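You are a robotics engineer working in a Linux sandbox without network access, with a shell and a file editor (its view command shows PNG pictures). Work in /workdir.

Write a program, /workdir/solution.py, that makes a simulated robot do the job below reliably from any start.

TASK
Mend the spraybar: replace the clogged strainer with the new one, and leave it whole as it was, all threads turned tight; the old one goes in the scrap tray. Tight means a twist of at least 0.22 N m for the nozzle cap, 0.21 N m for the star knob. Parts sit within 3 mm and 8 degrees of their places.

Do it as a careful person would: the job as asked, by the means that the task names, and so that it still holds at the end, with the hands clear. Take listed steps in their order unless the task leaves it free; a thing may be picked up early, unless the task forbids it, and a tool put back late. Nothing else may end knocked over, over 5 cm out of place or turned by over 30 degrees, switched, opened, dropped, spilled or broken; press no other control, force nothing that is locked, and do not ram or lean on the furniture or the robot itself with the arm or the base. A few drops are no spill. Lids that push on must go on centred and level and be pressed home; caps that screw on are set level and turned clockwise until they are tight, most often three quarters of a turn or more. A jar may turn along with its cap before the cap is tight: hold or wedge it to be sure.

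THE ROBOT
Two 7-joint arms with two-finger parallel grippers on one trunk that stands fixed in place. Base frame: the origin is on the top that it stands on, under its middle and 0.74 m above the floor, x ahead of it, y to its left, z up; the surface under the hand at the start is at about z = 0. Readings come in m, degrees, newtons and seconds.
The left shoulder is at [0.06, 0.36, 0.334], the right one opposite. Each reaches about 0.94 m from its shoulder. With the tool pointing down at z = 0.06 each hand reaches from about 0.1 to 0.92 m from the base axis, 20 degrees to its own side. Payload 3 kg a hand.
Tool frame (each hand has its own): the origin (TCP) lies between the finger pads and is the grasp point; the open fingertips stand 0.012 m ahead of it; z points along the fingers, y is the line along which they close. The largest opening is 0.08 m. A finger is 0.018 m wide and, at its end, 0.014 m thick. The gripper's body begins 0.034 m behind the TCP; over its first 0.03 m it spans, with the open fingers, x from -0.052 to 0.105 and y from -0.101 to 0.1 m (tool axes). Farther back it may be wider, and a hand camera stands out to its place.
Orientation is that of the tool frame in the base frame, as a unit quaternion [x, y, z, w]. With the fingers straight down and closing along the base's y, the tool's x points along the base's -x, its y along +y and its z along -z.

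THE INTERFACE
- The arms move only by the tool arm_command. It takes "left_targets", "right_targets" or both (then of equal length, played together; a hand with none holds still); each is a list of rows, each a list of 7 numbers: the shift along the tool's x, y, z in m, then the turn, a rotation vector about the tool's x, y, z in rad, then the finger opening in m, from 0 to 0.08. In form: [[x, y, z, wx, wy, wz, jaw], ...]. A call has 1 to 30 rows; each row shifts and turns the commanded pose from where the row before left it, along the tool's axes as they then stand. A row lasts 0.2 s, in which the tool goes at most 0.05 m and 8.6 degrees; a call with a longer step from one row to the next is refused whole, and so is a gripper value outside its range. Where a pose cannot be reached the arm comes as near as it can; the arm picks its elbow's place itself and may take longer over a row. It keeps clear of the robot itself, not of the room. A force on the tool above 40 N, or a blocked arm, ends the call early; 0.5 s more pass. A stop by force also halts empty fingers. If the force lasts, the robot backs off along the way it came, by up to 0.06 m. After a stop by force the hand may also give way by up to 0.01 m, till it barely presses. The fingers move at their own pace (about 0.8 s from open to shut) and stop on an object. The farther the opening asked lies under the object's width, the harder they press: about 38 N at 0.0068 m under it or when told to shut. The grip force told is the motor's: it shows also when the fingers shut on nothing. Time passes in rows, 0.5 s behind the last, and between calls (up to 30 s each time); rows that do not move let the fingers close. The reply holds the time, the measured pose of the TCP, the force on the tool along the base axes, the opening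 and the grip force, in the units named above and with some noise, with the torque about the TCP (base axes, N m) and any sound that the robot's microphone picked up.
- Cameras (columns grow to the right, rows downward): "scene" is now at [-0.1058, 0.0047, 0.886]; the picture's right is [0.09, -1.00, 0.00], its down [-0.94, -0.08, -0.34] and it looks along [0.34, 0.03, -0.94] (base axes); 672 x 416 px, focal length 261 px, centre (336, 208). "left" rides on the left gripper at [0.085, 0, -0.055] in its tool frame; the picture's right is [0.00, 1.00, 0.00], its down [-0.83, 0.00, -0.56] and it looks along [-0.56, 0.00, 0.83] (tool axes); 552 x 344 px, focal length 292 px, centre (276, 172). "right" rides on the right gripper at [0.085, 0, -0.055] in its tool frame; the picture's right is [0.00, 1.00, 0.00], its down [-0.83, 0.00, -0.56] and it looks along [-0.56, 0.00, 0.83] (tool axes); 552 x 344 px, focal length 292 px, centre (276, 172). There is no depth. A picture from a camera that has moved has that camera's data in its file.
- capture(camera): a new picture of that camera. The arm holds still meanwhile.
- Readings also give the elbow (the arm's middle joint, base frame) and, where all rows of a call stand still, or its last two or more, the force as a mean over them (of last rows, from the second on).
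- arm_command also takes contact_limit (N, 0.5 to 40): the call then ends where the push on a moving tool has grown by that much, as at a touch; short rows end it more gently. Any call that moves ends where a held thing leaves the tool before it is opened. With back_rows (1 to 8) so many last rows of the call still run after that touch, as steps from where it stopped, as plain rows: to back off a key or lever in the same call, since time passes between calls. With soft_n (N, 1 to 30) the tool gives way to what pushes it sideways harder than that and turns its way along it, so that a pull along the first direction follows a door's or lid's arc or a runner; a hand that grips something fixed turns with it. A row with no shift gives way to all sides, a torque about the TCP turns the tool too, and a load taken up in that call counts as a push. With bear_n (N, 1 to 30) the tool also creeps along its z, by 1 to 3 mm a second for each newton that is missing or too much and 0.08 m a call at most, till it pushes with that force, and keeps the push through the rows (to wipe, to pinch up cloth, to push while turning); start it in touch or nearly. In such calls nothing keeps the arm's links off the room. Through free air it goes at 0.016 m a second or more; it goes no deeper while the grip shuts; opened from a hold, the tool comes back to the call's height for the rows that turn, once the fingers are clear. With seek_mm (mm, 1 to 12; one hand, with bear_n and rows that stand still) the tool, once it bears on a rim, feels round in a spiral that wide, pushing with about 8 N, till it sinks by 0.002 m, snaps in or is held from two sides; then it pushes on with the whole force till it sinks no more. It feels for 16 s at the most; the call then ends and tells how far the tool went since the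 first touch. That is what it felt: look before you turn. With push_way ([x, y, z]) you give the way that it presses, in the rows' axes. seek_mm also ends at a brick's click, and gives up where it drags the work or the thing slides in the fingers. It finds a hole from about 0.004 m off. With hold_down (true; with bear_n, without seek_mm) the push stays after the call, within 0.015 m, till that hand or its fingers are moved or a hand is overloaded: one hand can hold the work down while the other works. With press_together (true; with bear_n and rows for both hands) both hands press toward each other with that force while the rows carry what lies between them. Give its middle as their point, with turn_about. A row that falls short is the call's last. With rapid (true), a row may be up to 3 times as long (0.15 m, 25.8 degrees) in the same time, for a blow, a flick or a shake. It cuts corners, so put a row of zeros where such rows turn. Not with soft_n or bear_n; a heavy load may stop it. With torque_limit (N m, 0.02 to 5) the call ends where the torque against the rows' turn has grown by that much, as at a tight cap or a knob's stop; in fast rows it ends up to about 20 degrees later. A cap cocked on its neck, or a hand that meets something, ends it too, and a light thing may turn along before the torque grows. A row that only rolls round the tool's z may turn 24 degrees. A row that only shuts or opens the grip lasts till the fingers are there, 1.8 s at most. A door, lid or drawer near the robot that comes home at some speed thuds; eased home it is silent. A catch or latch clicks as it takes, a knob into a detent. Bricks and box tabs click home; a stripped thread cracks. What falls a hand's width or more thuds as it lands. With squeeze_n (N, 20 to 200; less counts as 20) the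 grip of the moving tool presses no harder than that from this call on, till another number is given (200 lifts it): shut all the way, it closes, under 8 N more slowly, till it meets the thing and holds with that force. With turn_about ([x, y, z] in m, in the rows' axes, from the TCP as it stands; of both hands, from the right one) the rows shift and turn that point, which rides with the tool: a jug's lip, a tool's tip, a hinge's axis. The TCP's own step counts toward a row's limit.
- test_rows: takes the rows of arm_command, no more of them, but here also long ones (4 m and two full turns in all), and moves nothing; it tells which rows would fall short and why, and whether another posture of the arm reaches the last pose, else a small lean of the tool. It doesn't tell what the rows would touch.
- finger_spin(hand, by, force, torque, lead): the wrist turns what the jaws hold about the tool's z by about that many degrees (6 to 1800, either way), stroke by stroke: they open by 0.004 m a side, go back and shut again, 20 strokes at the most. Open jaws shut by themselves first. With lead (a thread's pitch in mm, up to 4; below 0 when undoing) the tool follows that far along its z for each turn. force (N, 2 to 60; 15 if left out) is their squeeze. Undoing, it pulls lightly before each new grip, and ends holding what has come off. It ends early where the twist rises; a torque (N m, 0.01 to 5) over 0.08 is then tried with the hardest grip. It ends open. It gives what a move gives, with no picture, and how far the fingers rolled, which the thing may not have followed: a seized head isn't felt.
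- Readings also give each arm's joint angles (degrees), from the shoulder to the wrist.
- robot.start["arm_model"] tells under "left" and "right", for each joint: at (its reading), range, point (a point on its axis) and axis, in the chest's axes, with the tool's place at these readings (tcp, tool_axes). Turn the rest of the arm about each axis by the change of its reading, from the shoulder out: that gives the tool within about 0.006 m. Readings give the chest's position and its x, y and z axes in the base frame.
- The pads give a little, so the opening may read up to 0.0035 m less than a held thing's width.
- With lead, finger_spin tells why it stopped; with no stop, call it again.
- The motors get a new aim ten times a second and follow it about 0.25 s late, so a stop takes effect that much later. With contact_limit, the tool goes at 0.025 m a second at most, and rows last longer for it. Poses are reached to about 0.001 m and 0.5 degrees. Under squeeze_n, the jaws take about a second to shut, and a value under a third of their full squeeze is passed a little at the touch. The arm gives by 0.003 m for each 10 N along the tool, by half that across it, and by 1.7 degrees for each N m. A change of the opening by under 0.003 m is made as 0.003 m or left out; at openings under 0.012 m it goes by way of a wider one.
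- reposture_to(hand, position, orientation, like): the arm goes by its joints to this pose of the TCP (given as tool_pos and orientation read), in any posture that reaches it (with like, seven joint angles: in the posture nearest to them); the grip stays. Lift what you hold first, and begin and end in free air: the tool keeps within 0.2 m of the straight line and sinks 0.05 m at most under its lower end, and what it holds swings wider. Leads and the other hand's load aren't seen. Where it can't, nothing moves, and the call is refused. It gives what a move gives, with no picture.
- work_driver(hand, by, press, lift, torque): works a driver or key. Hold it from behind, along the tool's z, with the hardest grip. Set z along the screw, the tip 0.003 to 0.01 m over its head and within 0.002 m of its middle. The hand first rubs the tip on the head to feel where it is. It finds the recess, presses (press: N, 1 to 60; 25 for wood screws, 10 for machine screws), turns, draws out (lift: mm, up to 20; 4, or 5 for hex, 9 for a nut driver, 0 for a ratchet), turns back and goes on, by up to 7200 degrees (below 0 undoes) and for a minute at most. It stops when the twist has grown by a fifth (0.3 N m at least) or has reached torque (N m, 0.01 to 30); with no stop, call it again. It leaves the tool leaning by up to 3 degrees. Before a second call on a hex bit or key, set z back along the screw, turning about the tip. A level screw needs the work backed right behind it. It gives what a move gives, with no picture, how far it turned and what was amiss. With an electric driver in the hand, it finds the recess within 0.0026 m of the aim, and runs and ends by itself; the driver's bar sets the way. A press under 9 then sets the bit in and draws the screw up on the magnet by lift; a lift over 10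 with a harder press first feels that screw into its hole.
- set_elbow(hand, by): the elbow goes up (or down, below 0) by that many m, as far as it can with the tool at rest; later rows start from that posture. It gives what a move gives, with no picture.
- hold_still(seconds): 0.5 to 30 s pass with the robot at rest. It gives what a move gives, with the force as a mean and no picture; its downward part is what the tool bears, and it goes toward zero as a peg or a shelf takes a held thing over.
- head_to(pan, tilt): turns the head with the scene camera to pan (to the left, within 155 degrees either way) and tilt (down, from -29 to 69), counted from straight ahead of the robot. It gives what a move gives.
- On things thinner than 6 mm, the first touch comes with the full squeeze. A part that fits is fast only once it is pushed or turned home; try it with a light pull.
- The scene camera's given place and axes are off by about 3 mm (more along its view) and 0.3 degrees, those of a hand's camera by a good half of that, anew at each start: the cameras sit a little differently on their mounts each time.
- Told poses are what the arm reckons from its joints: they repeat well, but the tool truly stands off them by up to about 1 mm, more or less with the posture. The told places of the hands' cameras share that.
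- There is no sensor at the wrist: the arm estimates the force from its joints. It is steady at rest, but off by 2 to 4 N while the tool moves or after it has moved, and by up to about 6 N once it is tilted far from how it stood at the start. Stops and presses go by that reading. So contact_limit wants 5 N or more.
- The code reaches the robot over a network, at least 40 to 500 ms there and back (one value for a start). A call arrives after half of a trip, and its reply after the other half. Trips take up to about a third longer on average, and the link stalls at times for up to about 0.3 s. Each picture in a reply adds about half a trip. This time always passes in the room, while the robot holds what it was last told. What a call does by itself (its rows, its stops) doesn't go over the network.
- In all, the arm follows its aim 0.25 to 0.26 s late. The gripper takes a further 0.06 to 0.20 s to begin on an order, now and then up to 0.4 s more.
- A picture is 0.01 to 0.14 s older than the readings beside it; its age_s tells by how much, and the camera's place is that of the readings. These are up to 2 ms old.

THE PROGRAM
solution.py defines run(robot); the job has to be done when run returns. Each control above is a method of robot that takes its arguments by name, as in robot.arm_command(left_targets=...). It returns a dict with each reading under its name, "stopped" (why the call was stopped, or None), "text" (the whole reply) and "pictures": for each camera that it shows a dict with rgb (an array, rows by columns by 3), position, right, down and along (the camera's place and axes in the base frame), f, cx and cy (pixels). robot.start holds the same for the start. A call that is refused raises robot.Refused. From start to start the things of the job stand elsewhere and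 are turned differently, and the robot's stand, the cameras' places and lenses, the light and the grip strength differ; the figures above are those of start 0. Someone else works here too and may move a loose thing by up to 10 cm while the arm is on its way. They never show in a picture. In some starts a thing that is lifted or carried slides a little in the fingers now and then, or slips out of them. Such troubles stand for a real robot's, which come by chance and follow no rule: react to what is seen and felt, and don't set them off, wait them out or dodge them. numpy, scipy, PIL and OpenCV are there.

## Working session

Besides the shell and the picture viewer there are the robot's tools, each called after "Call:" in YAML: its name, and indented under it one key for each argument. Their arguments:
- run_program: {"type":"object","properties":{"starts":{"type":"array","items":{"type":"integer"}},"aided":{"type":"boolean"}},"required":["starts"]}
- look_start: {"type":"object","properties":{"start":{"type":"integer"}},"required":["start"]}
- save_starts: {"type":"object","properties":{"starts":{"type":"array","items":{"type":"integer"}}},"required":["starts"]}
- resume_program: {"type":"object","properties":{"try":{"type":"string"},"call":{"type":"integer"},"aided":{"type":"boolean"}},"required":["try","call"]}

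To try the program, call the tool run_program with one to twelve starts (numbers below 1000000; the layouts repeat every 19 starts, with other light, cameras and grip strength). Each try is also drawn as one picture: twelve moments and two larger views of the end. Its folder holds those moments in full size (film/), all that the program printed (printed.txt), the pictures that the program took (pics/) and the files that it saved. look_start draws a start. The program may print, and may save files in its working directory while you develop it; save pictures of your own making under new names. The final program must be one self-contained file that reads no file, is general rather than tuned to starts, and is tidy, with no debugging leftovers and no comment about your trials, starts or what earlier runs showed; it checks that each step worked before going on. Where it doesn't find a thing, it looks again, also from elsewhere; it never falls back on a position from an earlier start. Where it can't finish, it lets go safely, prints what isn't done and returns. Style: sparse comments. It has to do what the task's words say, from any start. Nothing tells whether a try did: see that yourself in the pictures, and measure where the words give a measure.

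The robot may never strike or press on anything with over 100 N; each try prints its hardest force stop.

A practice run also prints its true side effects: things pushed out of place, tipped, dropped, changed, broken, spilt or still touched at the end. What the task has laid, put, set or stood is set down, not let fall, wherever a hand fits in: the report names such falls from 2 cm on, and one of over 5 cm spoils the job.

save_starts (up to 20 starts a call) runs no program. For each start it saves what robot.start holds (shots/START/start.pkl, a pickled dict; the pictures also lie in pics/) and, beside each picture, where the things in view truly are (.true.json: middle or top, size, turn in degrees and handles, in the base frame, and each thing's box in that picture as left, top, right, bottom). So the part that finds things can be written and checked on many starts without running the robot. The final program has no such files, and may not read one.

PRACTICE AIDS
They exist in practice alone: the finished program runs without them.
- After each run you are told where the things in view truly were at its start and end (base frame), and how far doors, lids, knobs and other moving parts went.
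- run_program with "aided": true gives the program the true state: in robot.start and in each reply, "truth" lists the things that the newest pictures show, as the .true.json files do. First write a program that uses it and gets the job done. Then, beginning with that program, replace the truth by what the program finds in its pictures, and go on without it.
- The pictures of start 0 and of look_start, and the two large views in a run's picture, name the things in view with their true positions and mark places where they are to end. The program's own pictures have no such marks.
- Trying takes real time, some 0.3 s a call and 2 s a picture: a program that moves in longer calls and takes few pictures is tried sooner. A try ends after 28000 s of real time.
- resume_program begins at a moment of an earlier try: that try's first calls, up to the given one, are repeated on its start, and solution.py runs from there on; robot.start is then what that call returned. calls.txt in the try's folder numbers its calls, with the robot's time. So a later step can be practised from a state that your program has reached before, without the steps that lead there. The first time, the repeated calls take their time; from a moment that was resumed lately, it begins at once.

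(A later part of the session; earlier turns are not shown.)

```bash
cd /workdir/dev; cat parts.py arm.py
```

```text
@dataclass(frozen=True)
class Kind:
    """The shape of a thing; heights count along its axis from its foot."""
    height: float
    radius: float
    colour: str = ''
    length: float = 0.0   # of things that aren't round
    profile: tuple = ()   # (height, radius) of the circles that outline it
    patch: tuple = ()     # the same for its coloured portion, if that is not all of it
    rims: tuple = ()      # the same for the circles that show as edges
    faces: tuple = ()     # the same for those on its two ends
    slopes: tuple = (90,)  # of its axis, for each way that it can rest
    steady: float = 13.0  # degrees from which it settles into one of those
    width: float = 0.0    # between the jaws
    band: tuple = ()      # heights between which it has that width
    grip: float = 0.0     # height of the TCP in an upright grip
    lowest: float = 0.0   # height that the fingers stay above
    seat: float = 0.0     # height of its foot over the bench when it is in place
    entry: float = 0.0    # how far above that it first meets the bar
    thread: float = 0.0   # how far above that its thread starts
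    pitch: float = 0.0    # mm a turn
    slant: float = 2.0    # degrees that the tool may lean from its axis while it is put in place
    short: float = 0.004  # how far above its seat, or the start of its thread, it counts as entered


KNOB = Kind(0.018, 0.016, 'gold', profile=((0.0, 0.0118), (0.006, 0.0153), (0.018, 0.0153)), patch=((0.018, 0.0083),),
            rims=((0.0, 0.0118), (0.006, 0.015), (0.018, 0.015)), faces=((0.0, 0.004), (0.0184, 0.0042), (0.0184, 0.0083)),
            slopes=(90, 0, -90), steady=28, width=0.031, band=(0.007, 0.017), grip=0.016, lowest=0.003,
            seat=0.096, entry=0.010, thread=0.007, pitch=1.25, short=0.002)
KNOB_BODY = replace(KNOB, colour='black', patch=())
CAP = Kind(0.030, 0.017, 'gold', profile=((0.0, 0.017), (0.026, 0.017), (0.03, 0.014)),
           rims=((0.001, 0.0172), (0.0265, 0.0172), (0.03, 0.0145)), faces=((0.03, 0.007),),
           slopes=(90, 0, -90), steady=28, width=0.034, band=(0.01, 0.026), grip=0.024, lowest=0.005,
           seat=0.060, entry=0.042, thread=0.008, pitch=3.0)
TIP = Kind(0.024, 0.0105, 'gold', profile=((0.0, 0.004), (0.005, 0.0105), (0.008, 0.0105), (0.021, 0.0063), (0.024, 0.0045)),
           rims=((0.005, 0.0104), (0.008, 0.0104), (0.024, 0.0046)), faces=((0.024, 0.002),),
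           slopes=(90, 52, -16), width=0.0125, band=(0.01, 0.021), grip=0.0215, lowest=0.009,
           seat=0.078, entry=0.005, slant=16, short=0.0028)
STRAINER = Kind(0.034, 0.0105, 'blue', profile=((0.0, 0.0068), (0.0255, 0.0105), (0.034, 0.0105)),
                patch=((0.0235, 0.0065), (0.0255, 0.0105), (0.034, 0.0105)),
                rims=((0.0, 0.0065), (0.025, 0.0106), (0.034, 0.0104)), faces=((0.034, 0.0046),),
                slopes=(90, 8, -90), width=0.021, band=(0.026, 0.034), grip=0.0375, lowest=0.02,
                seat=0.049, entry=0.026, slant=47, short=0.012)
CLOGGED = replace(STRAINER, colour='brown', patch=(), grip=0.0388, lowest=0.0266)
GUARD = Kind(0.014, 0.025, length=0.412,
             width=0.05, band=(0.003, 0.014), grip=0.016, lowest=0.002, seat=0.082, entry=0.024)
TRAY = Kind(0.028, 0.055, 'red', length=0.13)
BLOCK = Kind(0.03, 0.035, 'wood', length=0.09)

TRAY_FLOOR = 0.004
BENCH_HALF = 0.75
STUDS = np.array([-0.188, 0.188])
NOZZLES = np.array([-0.135, -0.045, 0.045, 0.135])


def circle(radius, z=0.0, count=24):
    angles = np.arange(count) * 2 * np.pi / count
    return np.stack([radius * np.cos(angles), radius * np.sin(angles), np.full(count, z)], 1)


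def lattice(*ranges):
    return np.stack(np.meshgrid(*ranges, indexing='ij'), -1).reshape(-1, len(ranges))


class Prism(NamedTuple):
    """An upright box, grown sideways by a radius."""
    middle: np.ndarray
    top: float
    axes: np.ndarray = np.eye(3)
    half: tuple = (0.0, 0.0)
    radius: float = 0.0
    bottom: float = 0.0


class Part:
    """A loose thing: where its foot is, how it is turned, and where on the bar it belongs."""

    def __init__(self, name, kind, foot=None):
        self.name, self.kind = name, kind
        self.foot, self.axes, self.mounted = foot, np.eye(3), False
        self.seat = self.finder = None
        x, y, levels = kind.length / 2, kind.radius, (0.0, kind.height)
        if kind.length:
            self.skin = lattice(np.linspace(-x, x, 25), [-y, 0, y], [0.0])
            self.outline = lattice([-x + 0.002, x - 0.002], [-y + 0.002, y - 0.002], levels)
        else:
            self.skin = np.vstack([circle(r, z, 12) for z, r in kind.profile])
            self.outline = np.vstack([circle(r, z) for z, r in kind.patch or kind.profile])

    def assign(self, place, axes, mounted=True):
        self.seat = np.array([place[0], place[1], self.kind.seat])
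        if mounted:
            self.foot, self.axes, self.mounted = self.seat, axes, True

    def rise(self, axes):
        """How high its foot is over its lowest point when it is so turned."""
        return -(axes[..., 2, :] @ self.skin.T).min(-1)

    @property
    def middle(self):
        return self.foot + self.axes[:, 2] * self.kind.height / 2

    @property
    def standing(self):
        return abs(self.axes[2, 2]) > 0.95

    def prism(self):
        kind = self.kind
        if kind.length:
            return Prism(self.middle, self.foot[2] + kind.height, self.axes, (kind.length / 2, kind.radius))
        top = self.foot[2] + (self.skin @ self.axes[2]).max()
        half = 0.0 if self.standing else kind.height / 2 - kind.radius / 2
        return Prism(self.middle, top, about_z(heading(self.axes[:, 2])), (half, 0.0), kind.radius)

    def solids(self):
        whole = self.prism()
        if self.kind is not TRAY:
            return [whole]
        return [whole._replace(middle=whole.middle + side * (whole.half[k] - 0.004) * whole.axes[:, k],
                               half=(whole.half[0], 0.004) if k else (0.004, whole.half[1])) for k in (0, 1) for side in (-1, 1)]


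CAMERA_AT = np.array([0.085, 0.0, -0.055])
CAMERA_ALONG = unit([-0.561, 0.0, 0.828])
HOVER = 0.035
READY_JOINTS = [25.0, -35.0, 0.0, 150.0, 0.0, 65.0, -20.0]
PARKED_JOINTS = [15.0, -20.0, -90.0, 120.0, -22.0, 75.0, -45.0]


class Trouble(Exception):
    """A step that did not work."""


class Arm:
    """One arm: its readings and the pose that it was last told."""

    def __init__(self, robot, name):
        self.robot, self.name = robot, name
        self.chain = Chain(robot.start, name)
        self.note(robot.start)
        self.told = self.p, self.R
        self.jaw = self.opening
        self.gain = self.mount = None

    def note(self, reply):
        def read(key):
            return np.array(reply[f'{self.name}_{key}'])
        self.reply = reply
        self.p, self.R = read('tool_pos'), Rotation.from_quat(read('orientation')).as_matrix()
        self.force, self.torque, self.q = read('wrist_force'), read('wrist_torque'), read('joint angles')
        self.opening, self.squeeze = float(read('opening')), float(read('finger_force'))
        return reply

    @property
    def yaw(self):
        return heading([self.R[1, 1], -self.R[0, 1]])

    @property
    def back(self):
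        """Upward along the faces of the jaws."""
        across = self.told[1][:, 1]
        return unit(UP - across[2] * across)

    def rows(self, poses, step):
        p0, R0 = self.told
        rows = []
        for p, R in poses:
            spin = turn_of(R0.T @ R)
            count = int(max(np.linalg.norm(p - p0) / step, np.linalg.norm(spin) / np.radians(8.3))) + 1
            for k in range(count):
                shift = (R0 @ turn(spin * k / count)).T @ (p - p0) / count
                rows.append([float(v) for v in (*shift, *(spin / count), self.jaw)])
            p0, R0 = p, R
        return rows

    def can_follow(self, poses):
        """Asks the robot whether the poses are all in reach and clear of its own body."""
        poses = [poses[k] for k in np.unique(np.linspace(0, len(poses) - 1, 30).round().astype(int))]
        rows = [[float(v) for v in (*(R0.T @ (p - p0)), *turn_of(R0.T @ R), self.jaw)]
                for (p0, R0), (p, R) in zip([self.told, *poses], poses)]
        try:
            return 'fall short' not in self.robot.test_rows(**{f'{self.name}_targets': rows})['text']
        except self.robot.Refused:
            return False

    def follow(self, poses, step=0.045, jaw=None, rest=0, **options):
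        """Runs through the poses; tells whether the last one was reached without a stop."""
        if jaw is not None:
            self.jaw = float(np.clip(jaw, 0.0, 0.08))
        rows = self.rows(poses, step) + [[0.0] * 6 + [self.jaw]] * rest
        for k in range(0, len(rows), 30):
            reply = self.note(self.robot.arm_command(**{f'{self.name}_targets': rows[k:k + 30]}, **options))
            if reply['stopped'] or 'out of reach' in reply['text']:
                self.told = self.p, self.R
                return False
        self.told = poses[-1]
        return True

    def move(self, p, R=None, **options):
        return self.follow([(np.array(p, float), self.told[1] if R is None else R)], **options)

    def shift(self, by, **options):
        return self.move(self.told[0] + by, **options)

    def withdraw(self):
        return self.follow([(self.told[0] + HOVER / 2 * (self.back + k * UP), self.told[1]) for k in (0, 1)], step=0.012)

    def settle(self, p, R, within=0.0004):
        """Moves through free air to the pose and takes out what is left of the error."""
        reached = self.move(p, R, step=0.02)
        for _ in range(3):
            if not reached or max(np.linalg.norm(self.p - p), 0.12 * np.linalg.norm(turn_of(self.R.T @ R))) < within:
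                break
            self.told = self.p, self.R
            reached = self.move(p, R)
        return reached

    def posture(self, joints):
        p, R = (v[0] for v in self.chain.forward(joints)[:2])
        self.note(self.robot.reposture_to(hand=self.name, position=p.tolist(), like=list(joints),
                                          orientation=Rotation.from_matrix(R).as_quat().tolist()))
        self.told = (self.p, self.R) if self.reply['stopped'] else (p, R)

    def spin(self, **options):
        reply = self.note(self.robot.finger_spin(hand=self.name, **options))
        self.told = self.p, self.R
        self.jaw = 0.0 if self.squeeze > 5 else self.opening
        return reply

    def look(self):
        picture = self.robot.capture(camera=self.name)['pictures'][self.name]
        view = View(picture, self.gain, np.zeros(6) if self.mount is None else self.mount)
        self.gain = view.gain
        return view

    def sweep(self, p1, R1, q1, via=None):
        """Poses along arcs round the shoulder, rolling the way that the last joint allows; with a via, only there."""
        (p0, R0), hub = self.told, self.chain.shoulder
        swing = self.chain.bearing(p1)[0] - self.chain.bearing(p0)[0]
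        roll = self.chain.side * (q1[6] - self.q[6]) + swing
        change = R1 @ R0.T
        roll += wrap(heading([change[0, 0] + change[1, 1], change[1, 0] - change[0, 1]]) - roll)
        lean = turn_of(R0.T @ about_z(-roll) @ R1)
        stops = [(p0, 0), (p1, 1)] if via is None else [(p0, 0), (via, 0), (via, 1), (p1, 1)]
        keys = np.array([[apart(p, hub), self.chain.bearing(p)[0], share] for p, share in stops])
        track = [keys[:1]]
        for a, b in zip(keys, keys[1:]):
            r, bearing, share = np.abs(b - a)
            degrees = bearing + share * (abs(roll - swing) + np.degrees(np.linalg.norm(lean)))
            count = int(max(np.hypot(r, np.radians(bearing) * b[0]) / 0.025, degrees / 8.0)) + 1
            track.append(np.linspace(a, b, count + 1)[1:])
        r, bearing, share = np.vstack(track).T
        p = hub + r[:, None] * about_z(bearing)[:, :, 0]
        p[[0, -1]] = p0, p1
        R = about_z(bearing - bearing[0] + share * (roll - swing)) @ R0 @ turn(share[:, None] * lean)
        return p, R, self.q + share[:, None] * (q1 - self.q)
```

```bash
cd /workdir/dev; cat kin.py view.py find.py
```

```text
from contextlib import suppress
from dataclasses import dataclass, replace
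from functools import partial
from itertools import combinations, islice, permutations
from typing import NamedTuple

import cv2
import numpy as np
from scipy.ndimage import maximum_filter1d
from scipy.optimize import least_squares
from scipy.spatial.transform import Rotation

UP = np.array([0.0, 0.0, 1.0])


def unit(v):
    return np.asarray(v, float) / np.linalg.norm(v)


def turn(vector):
    return Rotation.from_rotvec(vector).as_matrix()


def turn_of(matrix):
    return Rotation.from_matrix(matrix).as_rotvec()


def about_z(degrees):
    return turn(np.multiply.outer(np.radians(degrees), UP))


def about_x(degrees):
    return turn(np.multiply.outer(np.radians(degrees), [1.0, 0.0, 0.0]))


def about_y(degrees):
    return turn(np.multiply.outer(np.radians(degrees), [0.0, 1.0, 0.0]))


def heading(vector):
    return np.degrees(np.arctan2(vector[1], vector[0]))


def apart(a, b):
    """The level distance between points."""
    return np.linalg.norm((np.asarray(a) - b)[..., :2], axis=-1)


def facing(yaw, tilt=0.0):
    """Tool axes: fingers down, the camera looking toward yaw; tilt > 0 swings the camera up."""
    return about_z(yaw) @ np.diag([-1.0, 1.0, -1.0]) @ about_y(tilt)


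def swing(a, b):
    """The angle between orientations, in degrees."""
    return np.degrees(np.linalg.norm(turn_of(a @ b.T), axis=-1))


def wrap(degrees):
    return (degrees + 180.0) % 360.0 - 180.0


class Chain:
    """Forward and inverse kinematics of one arm, for many poses at once; angles in degrees."""

    def __init__(self, start, name):
        model = start['arm_model'][name]
        chest, axes = np.array(start['chest position']), np.array(start['chest axes'])
        self.side = 1 if name == 'left' else -1
        self.at = np.array(model['at'])
        self.low, self.high = np.array(model['range']).T
        self.points = chest + np.array(model['point']) @ axes
        self.axes = np.array([unit(a) for a in np.array(model['axis']) @ axes])
        self.tcp = chest + np.array(model['tcp']) @ axes
        self.tool = Rotation.from_matrix((np.array(model['tool_axes']) @ axes).T).as_matrix()
        self.shoulder = self.points[0]

    def forward(self, q):
        q = np.radians(np.atleast_2d(q) - self.at)
        R, t = np.tile(np.eye(3), (len(q), 1, 1)), np.zeros((len(q), 3))
        points, axes = [], []
        for k in range(7):
            points.append(t + R @ self.points[k])
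            axes.append(R @ self.axes[k])
            R = R @ turn(q[:, k:k + 1] * self.axes[k])
            t = points[-1] - R @ self.points[k]
        return t + R @ self.tcp, R @ self.tool, np.stack(points, 1), np.stack(axes, 1)

    def bearing(self, p):
        d = np.atleast_2d(p) - self.shoulder
        return np.degrees(np.arctan2(d[:, 1], d[:, 0]))

    def seed(self, p, R):
        """The plain elbow-up posture nearest to each pose."""
        bearing = self.bearing(p)
        yaw = np.degrees(np.arctan2(-R[:, 0, 1], R[:, 1, 1]))
        middle = (self.low[6] + self.high[6]) / 2
        q = np.tile([0.0, 20.0, 0.0, 120.0, 0.0, 40.0, 0.0], (len(bearing), 1))
        q[:, 0] = -self.side * bearing
        q[:, 6] = middle + wrap(self.side * (yaw - bearing) - middle)
        return q

    def inverse(self, p, R, q=None, margin=5.0):
        """Joint angles for each pose, and whether they reach it."""
        p, R = np.atleast_2d(p), np.reshape(R, (-1, 3, 3))
        q = self.seed(p, R) if q is None else np.array(np.broadcast_to(q, (len(p), 7)), float)
        low, high = self.low + margin, self.high - margin
        high[2] = max(50.0, np.abs(q[:, 2]).max() + 5)
        low[2] = -high[2]
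        weight = np.ones((len(p), 7))
        for _ in range(40):
            at, axes_now, points, axes = self.forward(q)
            miss = np.hstack([p - at, 0.3 * turn_of(R @ axes_now.transpose(0, 2, 1))])
            good = np.linalg.norm(miss, axis=1) < 5e-4
            if good.all():
                break
            J = np.concatenate([np.cross(axes, at[:, None] - points), 0.3 * axes], 2) * weight[..., None]
            gain = np.linalg.solve(J.transpose(0, 2, 1) @ J + 2e-4 * np.eye(6), miss[..., None])
            step = np.degrees((J @ gain)[..., 0]) * weight
            q += step / np.maximum(1.0, np.abs(step).max(1, keepdims=True) / 15.0)
            weight = np.where((q < low) | (q > high), 0.2, np.minimum(1.0, weight * 1.3))
            q = np.clip(q, low, high)
        return q, good


# Hue range in degrees and least saturation, after balancing on the grey bench.
COLOURS = {
    'red': (-14, 9, 0.40),
    'orange': (9, 27, 0.62),
    'wood': (14, 33, 0.24),
    'brown': (12, 38, 0.16),
    'gold': (33, 66, 0.27),
    'blue': (200, 238, 0.33),
}


class View:
    """One picture with its camera; `mount` corrects the camera's told place and turn."""

    def __init__(self, picture, gain=None, mount=np.zeros(6)):
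        rgb = np.asarray(picture['rgb'], np.float32)
        self.gain = self.balance(rgb) if gain is None else gain
        self.rgb = cv2.GaussianBlur(rgb, (0, 0), 0.7) * np.float32(self.gain / 255)
        self.hue, _, self.value = cv2.split(cv2.cvtColor(self.rgb, cv2.COLOR_RGB2HSV))
        self.white = self.rgb.min(2)
        self.saturation = (self.value - self.white) / (self.value + 0.03)
        self.f = picture['f']
        self.centre = np.array([picture['cx'], picture['cy']]) - 0.5
        self.told_at = np.array(picture['position'], float)
        self.told_axes = Rotation.from_matrix(
            np.array([picture['right'], picture['down'], picture['along']]).T).as_matrix()
        self.remount(mount)

    @staticmethod
    def balance(rgb):
        pixels = rgb[::3, ::3].reshape(-1, 3) + 1.0
        pixels = pixels[(pixels.min(1) > 30) & (pixels.max(1) < 235)]
        ratios = np.log(pixels / pixels[:, 1:2])
        grey = np.median(ratios, 0)
        for _ in range(3):
            grey = np.median(ratios[np.abs(ratios - grey).max(1) < 0.08], 0)
        return np.exp(-grey)

    def remount(self, mount):
        self.at = self.told_at + self.told_axes @ mount[:3]
        self.axes = self.told_axes @ turn(mount[3:])

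    def project(self, points):
        seen = (np.asarray(points) - self.at) @ self.axes
        return self.centre + self.f * seen[..., :2] / np.maximum(seen[..., 2:], 1e-3)

    def on_level(self, pixels, z):
        flat = (np.asarray(pixels, float) - self.centre) / self.f
        rays = np.concatenate([flat, np.ones_like(flat[..., :1])], -1) @ self.axes.T
        return self.at + rays * (z - self.at[2]) / np.minimum(rays[..., 2:], -1e-3)

    def inside(self, pixels, border=2):
        return ((pixels >= border) & (pixels <= np.array(self.hue.shape[::-1]) - 1 - border)).all(-1)

    @staticmethod
    def lookup(image, pixels):
        grid = np.float32(pixels.clip(-9, 9999)).reshape(len(pixels), -1, 2)
        values = cv2.remap(image, grid, None, cv2.INTER_LINEAR, borderMode=cv2.BORDER_REPLICATE)
        return values.reshape(pixels.shape[:-1] + image.shape[2:])

    def mask(self, colour):
        low, high, least = COLOURS[colour]
        mask = ((self.hue - low) % 360 < high - low) & (self.saturation > least)
        chroma = (self.value - self.white) * mask
        return mask & (chroma > 0.42 * cv2.dilate(chroma, np.ones((5, 5), np.uint8)))

    def masks(self, colour):
        if colour in COLOURS:
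            return [self.mask(colour)]
        around = cv2.medianBlur(np.uint8(255 * self.value.clip(0, 1)), 151) / 255
        dull = (self.saturation < 0.3) | (self.value < 0.3 * around)
        return [(self.value < share * around) & dull for share in (0.5, 0.62, 0.74)]

    def patches(self, colour, window=True, least=12):
        """Outlines of the patches of a colour, as pixels."""
        closed = (cv2.morphologyEx(np.uint8(mask & window), cv2.MORPH_CLOSE, np.ones((3, 3), np.uint8)) for mask in self.masks(colour))
        return [outline[:, 0].astype(float) for mask in closed
                for outline in cv2.findContours(mask, cv2.RETR_EXTERNAL, cv2.CHAIN_APPROX_NONE)[0] if cv2.contourArea(outline) >= least]


DIRECTIONS = circle(1.0)[:, :2]
BLEED = -0.2


def fit_outline(view, patch, part, pose_of, start, spread):
    """Fits the pose's parameters so that the part's outline matches the patch; gives them and the misfit."""
    reach = patch @ DIRECTIONS.T
    usable = view.inside(patch[reach.argmax(0)])
    if usable.sum() < 12:
        return np.array(start), np.inf

    def misses(x):
        foot, axes = pose_of(x)
        model = (view.project(foot + part.outline @ axes.T) @ DIRECTIONS.T).max(0)
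        return np.r_[(model + BLEED - reach.max(0))[usable], (x - start) / spread]

    fit = least_squares(misses, start, loss='soft_l1', f_scale=0.7, x_scale=spread, max_nfev=30)
    size = np.ptp(reach, axis=0).mean()
    return fit.x, np.abs(fit.fun[:-len(start)]).mean() / (0.6 + 0.02 * size)


def resting_fits(view, patch, part, place, level):
    """(Misfit, foot, axes) for each way that the part may rest on that level near the place."""
    centre = part.outline[:, 2].mean()
    for slope in part.kind.slopes:
        lean = about_y(90 - slope)
        z = level + part.rise(lean)

        def pose_of(x):
            axes = about_z(x[2]) @ lean
            return np.array([x[0], x[1], z]) - axes[:, 2] * [1, 1, 0] * centre, axes
        for start in (0, 60, 120) if part.kind.length else (0,) if abs(slope) == 90 else range(0, 360, 60):
            x, misfit = fit_outline(view, patch, part, pose_of, [*place[:2], start], [0.1, 0.1, 400.0])
            yield misfit + 0.1 * (slope != 90), *pose_of(x)


def patch_fits(view, looks, within, solids, supports):
    """Resting fits for the patches of the part's colour and size that are near its last place and not on known solids."""
    span = np.linalg.norm(np.ptp(looks.outline, axis=0))
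    for patch in view.patches(looks.kind.colour):
        for support in (None, *supports):
            level = support.top if support else 0.0
            place = view.on_level((patch.min(0) + patch.max(0)) / 2, level + looks.outline[:, 2].mean())
            size = np.linalg.norm(np.ptp(patch, axis=0)) * ((place - view.at) @ view.axes[:, 2]) / view.f
            if (0.5 < size / span < 1.6 and (looks.foot is None or apart(place, looks.foot) < within)
                    and not (support and distance(place * [1, 1, 0], [support]))
                    and distance(np.linspace(view.at, place, 80), solids, 0.001).all()):
                yield from resting_fits(view, patch, looks, place, level)


def knob_agrees(view, foot, axes):
    """Whether the picture has a bright ring on the knob's top, or a plain hub, whichever end shows."""
    front = unit(view.at - foot) @ axes[:, 2]
    ring, rim = np.median(view.lookup(view.value, view.project(
        foot + np.array([circle(r, KNOB.height * (front > 0)) for r in (0.0062, 0.0105)]) @ axes.T)), axis=1)
    return abs(front) < 0.3 or (ring > 1.3 * rim) == (front > 0)


def find_resting(view, part, within, solids, supports):
    """(Misfit, foot, axes) of what looks most like the part, on the bench or on one of the supports."""
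    kind, fits = part.kind, list(patch_fits(view, part, within, solids, supports))
    if kind is KNOB:
        fits = [fit for fit in fits if unit(view.at - fit[1]) @ fit[2][:, 2] > 0.3]
        fits += patch_fits(view, Part(part.name, KNOB_BODY, part.foot), within, solids, supports)
    if kind.rims and part.foot is not None:
        match, foot, axes = refine(view, kind, part.foot, part.axes, np.eye(3), [0.004, 0.004, 0.001, 0])
        if match > 0.5 and view.inside(view.project(foot + part.outline @ axes.T)).mean() > 0.5:
            fits.append((0.55, foot, axes))
    fits = sorted((fit for fit in fits if fit[0] < 1.6 and (kind is not KNOB or knob_agrees(view, *fit[1:]))),
                  key=lambda fit: fit[0])[:8]
    if kind.rims:
        fits = [(misfit + 0.6 - 1.2 * refine(view, kind, foot, axes, np.eye(3), [0.001, 0.001, 0.001, 0], 2)[0], foot, axes)
                for misfit, foot, axes in fits]
    return min(fits, key=lambda fit: fit[0], default=(np.inf, None, None))


def patch_at(view, part, foot, axes, margin):
    """The largest patch of the part's colour within the margin round where it should show."""
    pixels = view.project(foot + part.outline @ axes.T)
    grow = view.f * margin / ((foot - view.at) @ view.axes[:, 2])
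    window = np.zeros(view.hue.shape, np.uint8)
    corners = (pixels[:, None] + grow * DIRECTIONS).reshape(-1, 2).clip(-2000, 2000)
    cv2.fillConvexPoly(window, cv2.convexHull(corners.astype(np.int32)), 1)
    return max(view.patches(part.kind.colour, window > 0), key=len, default=None)


def find_level(view, part, foot, margin=0.008):
    """The foot of an upright part near the given one and at its height, and the misfit."""
    patch = patch_at(view, part, foot, np.eye(3), margin)
    if patch is None:
        return foot, np.inf
    x, misfit = fit_outline(view, patch, part, lambda x: (foot + [*x, 0], np.eye(3)), [0.0, 0.0], [0.1, 0.1])
    return foot + [*x, 0], misfit


def find_bar(view):
    """(Count of brass spots that fit, middle, heading) for the row of knobs and tips."""
    spots = [view.on_level(p.mean(0), 0.104) for p in view.patches('gold', least=8) if len(p) < 70]
    marks = np.sort(np.r_[STUDS, NOZZLES])
    best = 0, None, None
    for a, b in permutations(spots, 2):
        along = unit(b - a)
        for first, second in combinations(marks, 2):
            if along[1] > 0 and second - first > 0.2 and abs(apart(a, b) - second + first) < 0.012:
                middle = (a + b) / 2 - along * (first + second) / 2
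                miss = apart((middle + np.outer(marks, along))[:, None], np.array(spots)).min(1)
                count = np.maximum(0, 1 - (miss / 0.012) ** 2).sum()
                if count > best[0]:
                    best = count, middle * [1, 1, 0], heading(along)
    return best


def edge_match(view, feet, axes, edges, gap, signed=True, lowest_row=np.inf):
    """For each pose, the summed step across the edges (point, tangent) that are in view, and their count.

    Signed, it is the step in whiteness toward the edges' left; else any step in colour."""
    pixels, ahead = (view.project(feet[:, None] + e @ axes.transpose(0, 2, 1)) for e in (edges[0], edges[0] + 0.001 * edges[1]))
    left = (ahead - pixels)[..., ::-1] * [1, -1]
    left *= gap / (np.linalg.norm(left, axis=-1, keepdims=True) + 1e-9)
    a, b = (view.lookup(view.white if signed else view.rgb, pixels + way * left) for way in (1, -1))
    if signed:
        step = (a - b) / (a + b + 0.05) / 0.1
    else:
        step = np.linalg.norm(a - b, axis=-1) / (np.linalg.norm(a + b, axis=-1) + 0.1) / 0.12
    seen = view.inside(pixels, gap) & ((pixels[..., 1] < lowest_row) | (np.abs(pixels[..., 0] - view.centre[0]) < 70))
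    return (np.tanh(step) * seen).sum(1), seen.sum(1)


def climb(score, start, steps, reach, rounds):
    """Searches a grid of parameters for the best score, then ever finer ones round the best."""
    best, steps = np.array(start, float), np.array(steps, float)
    for level in range(rounds):
        grid = best + lattice(*[np.arange(-n, n + 1) for n in (np.minimum(reach, 2) if level else reach)]) * steps / 2 ** level
        scores = np.concatenate([score(chunk, level) for chunk in np.array_split(grid, len(grid) // 1500 + 1)])
        best = grid[scores.argmax()]
    return best, scores.max()


def line_edge(a, b, count):
    return np.linspace(a, b, count), np.tile(unit(np.subtract(b, a)), (count, 1))


def ring_edge(radius, z, x=0.0, count=24):
    """Runs anticlockwise, or clockwise if the radius is below zero."""
    return circle(abs(radius), z, count) + (x, 0, 0), np.cross(UP, circle(np.sign(radius), 0, count))


def joined(edges):
    return tuple(np.vstack(column) for column in zip(*edges))


LEAFLET_SLOPE = np.array([0.0, -0.134, 0.265])
LEAFLET_EDGES = joined([line_edge((0.205, 0, 0), (-0.205, 0, 0), 24),
                        line_edge((-0.21, 0, 0), 0.45 * LEAFLET_SLOPE + (-0.21, 0, 0), 9),
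                        line_edge(0.45 * LEAFLET_SLOPE + (0.21, 0, 0), (0.21, 0, 0), 9)])
GUARD_EDGES = joined(
    [line_edge((0.2 * s, 0.025 * s, GUARD.height), (-0.2 * s, 0.025 * s, GUARD.height), 60) for s in (-1, 1)]
    + [line_edge((0.206 * s, -0.02 * s, GUARD.height), (0.206 * s, 0.02 * s, GUARD.height), 10) for s in (-1, 1)]
    + [ring_edge(-r, GUARD.height - 0.001, x) for xs, r in ((NOZZLES, 0.0095), (STUDS, 0.0065)) for x in xs])


def rims_in_sight(view, kind, foot, axes):
    if kind is GUARD:
        return GUARD_EDGES
    points, tangents = joined([ring_edge(r, z) for z, r in kind.rims + kind.faces])
    sight = (view.at - foot) @ axes - points
    seen = (points * sight)[:, :2].sum(1) > 0
    seen[24 * len(kind.rims):] = False
    seen |= (points[:, 2] > 0.8 * kind.height) == (sight[:, 2] > 0)
    return points[seen], tangents[seen]


def refine(view, kind, foot, axes, frame, leeway, rounds=3):
    """(Share of its edges that show, foot, axes) for a thing near the given pose.

    It may be off by the leeway: along the frame's three axes, and in degrees about the frame's y."""
    edges, middle = rims_in_sight(view, kind, foot, axes), foot + axes[:, 2] * kind.height / 2
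    steps = np.array([0.0008, 0.0008, 0.0008, 1.0 if kind is GUARD else 3.0])

    def poses(x):
        swing = turn(np.radians(x[:, 3:]) * frame[:, 1])
        return middle + swing @ (foot - middle) + x[:, :3] @ frame.T, swing @ axes

    def score(x, level):
        total, count = edge_match(view, *poses(x), edges, 1.2 if level else 1.8, signed=False)
        return total / (count + 3) - 0.06 * ((x / (np.array(leeway) + 1e-9)) ** 2).sum(1)
    x, match = climb(score, np.zeros(4), steps, np.ceil(leeway / steps), rounds)
    return match, *(v[0] for v in poses(x[None]))


def flat_poses(x):
    return x * [1, 1, 0], about_z(x[:, 2])


def find_leaflet(views, middle, axes):
    """Pose of the standing leaflet's lower edge behind the bar, or None."""
    def score(x, level):
        return sum(edge_match(view, *flat_poses(x), LEAFLET_EDGES, max(1.5, 6 / 2 ** level), lowest_row=240)[0]
                   for view in views)
    start = middle - 0.2 * axes[:, 1]
    x, match = climb(score, [*start[:2], heading(axes[:, 0])], [0.016, 0.016, 4.0], (11, 16, 9), 4)
    return (x * [1, 1, 0], about_z(x[2])) if match > 20 else None


def find_guard(view, foot, axes, within):
    """(Share of its edges that show, foot, axes) of the guard on the bench."""
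    scale = np.linalg.norm(foot - view.at) / view.f
    step = max(within / 14, 1.5 * scale)

    def score(x, level):
        total, count = edge_match(view, *flat_poses(x), GUARD_EDGES, max(1.5, 0.8 * step / scale / 2 ** level), lowest_row=240)
        return total / (count + 20)
    reach = int(within / step) + 1
    x, match = climb(score, [*foot[:2], heading(axes[:, 0])], [step, step, np.degrees(step / 0.15)], (reach,) * 3, 5)
    return match, x * [1, 1, 0], about_z(x[2])
```

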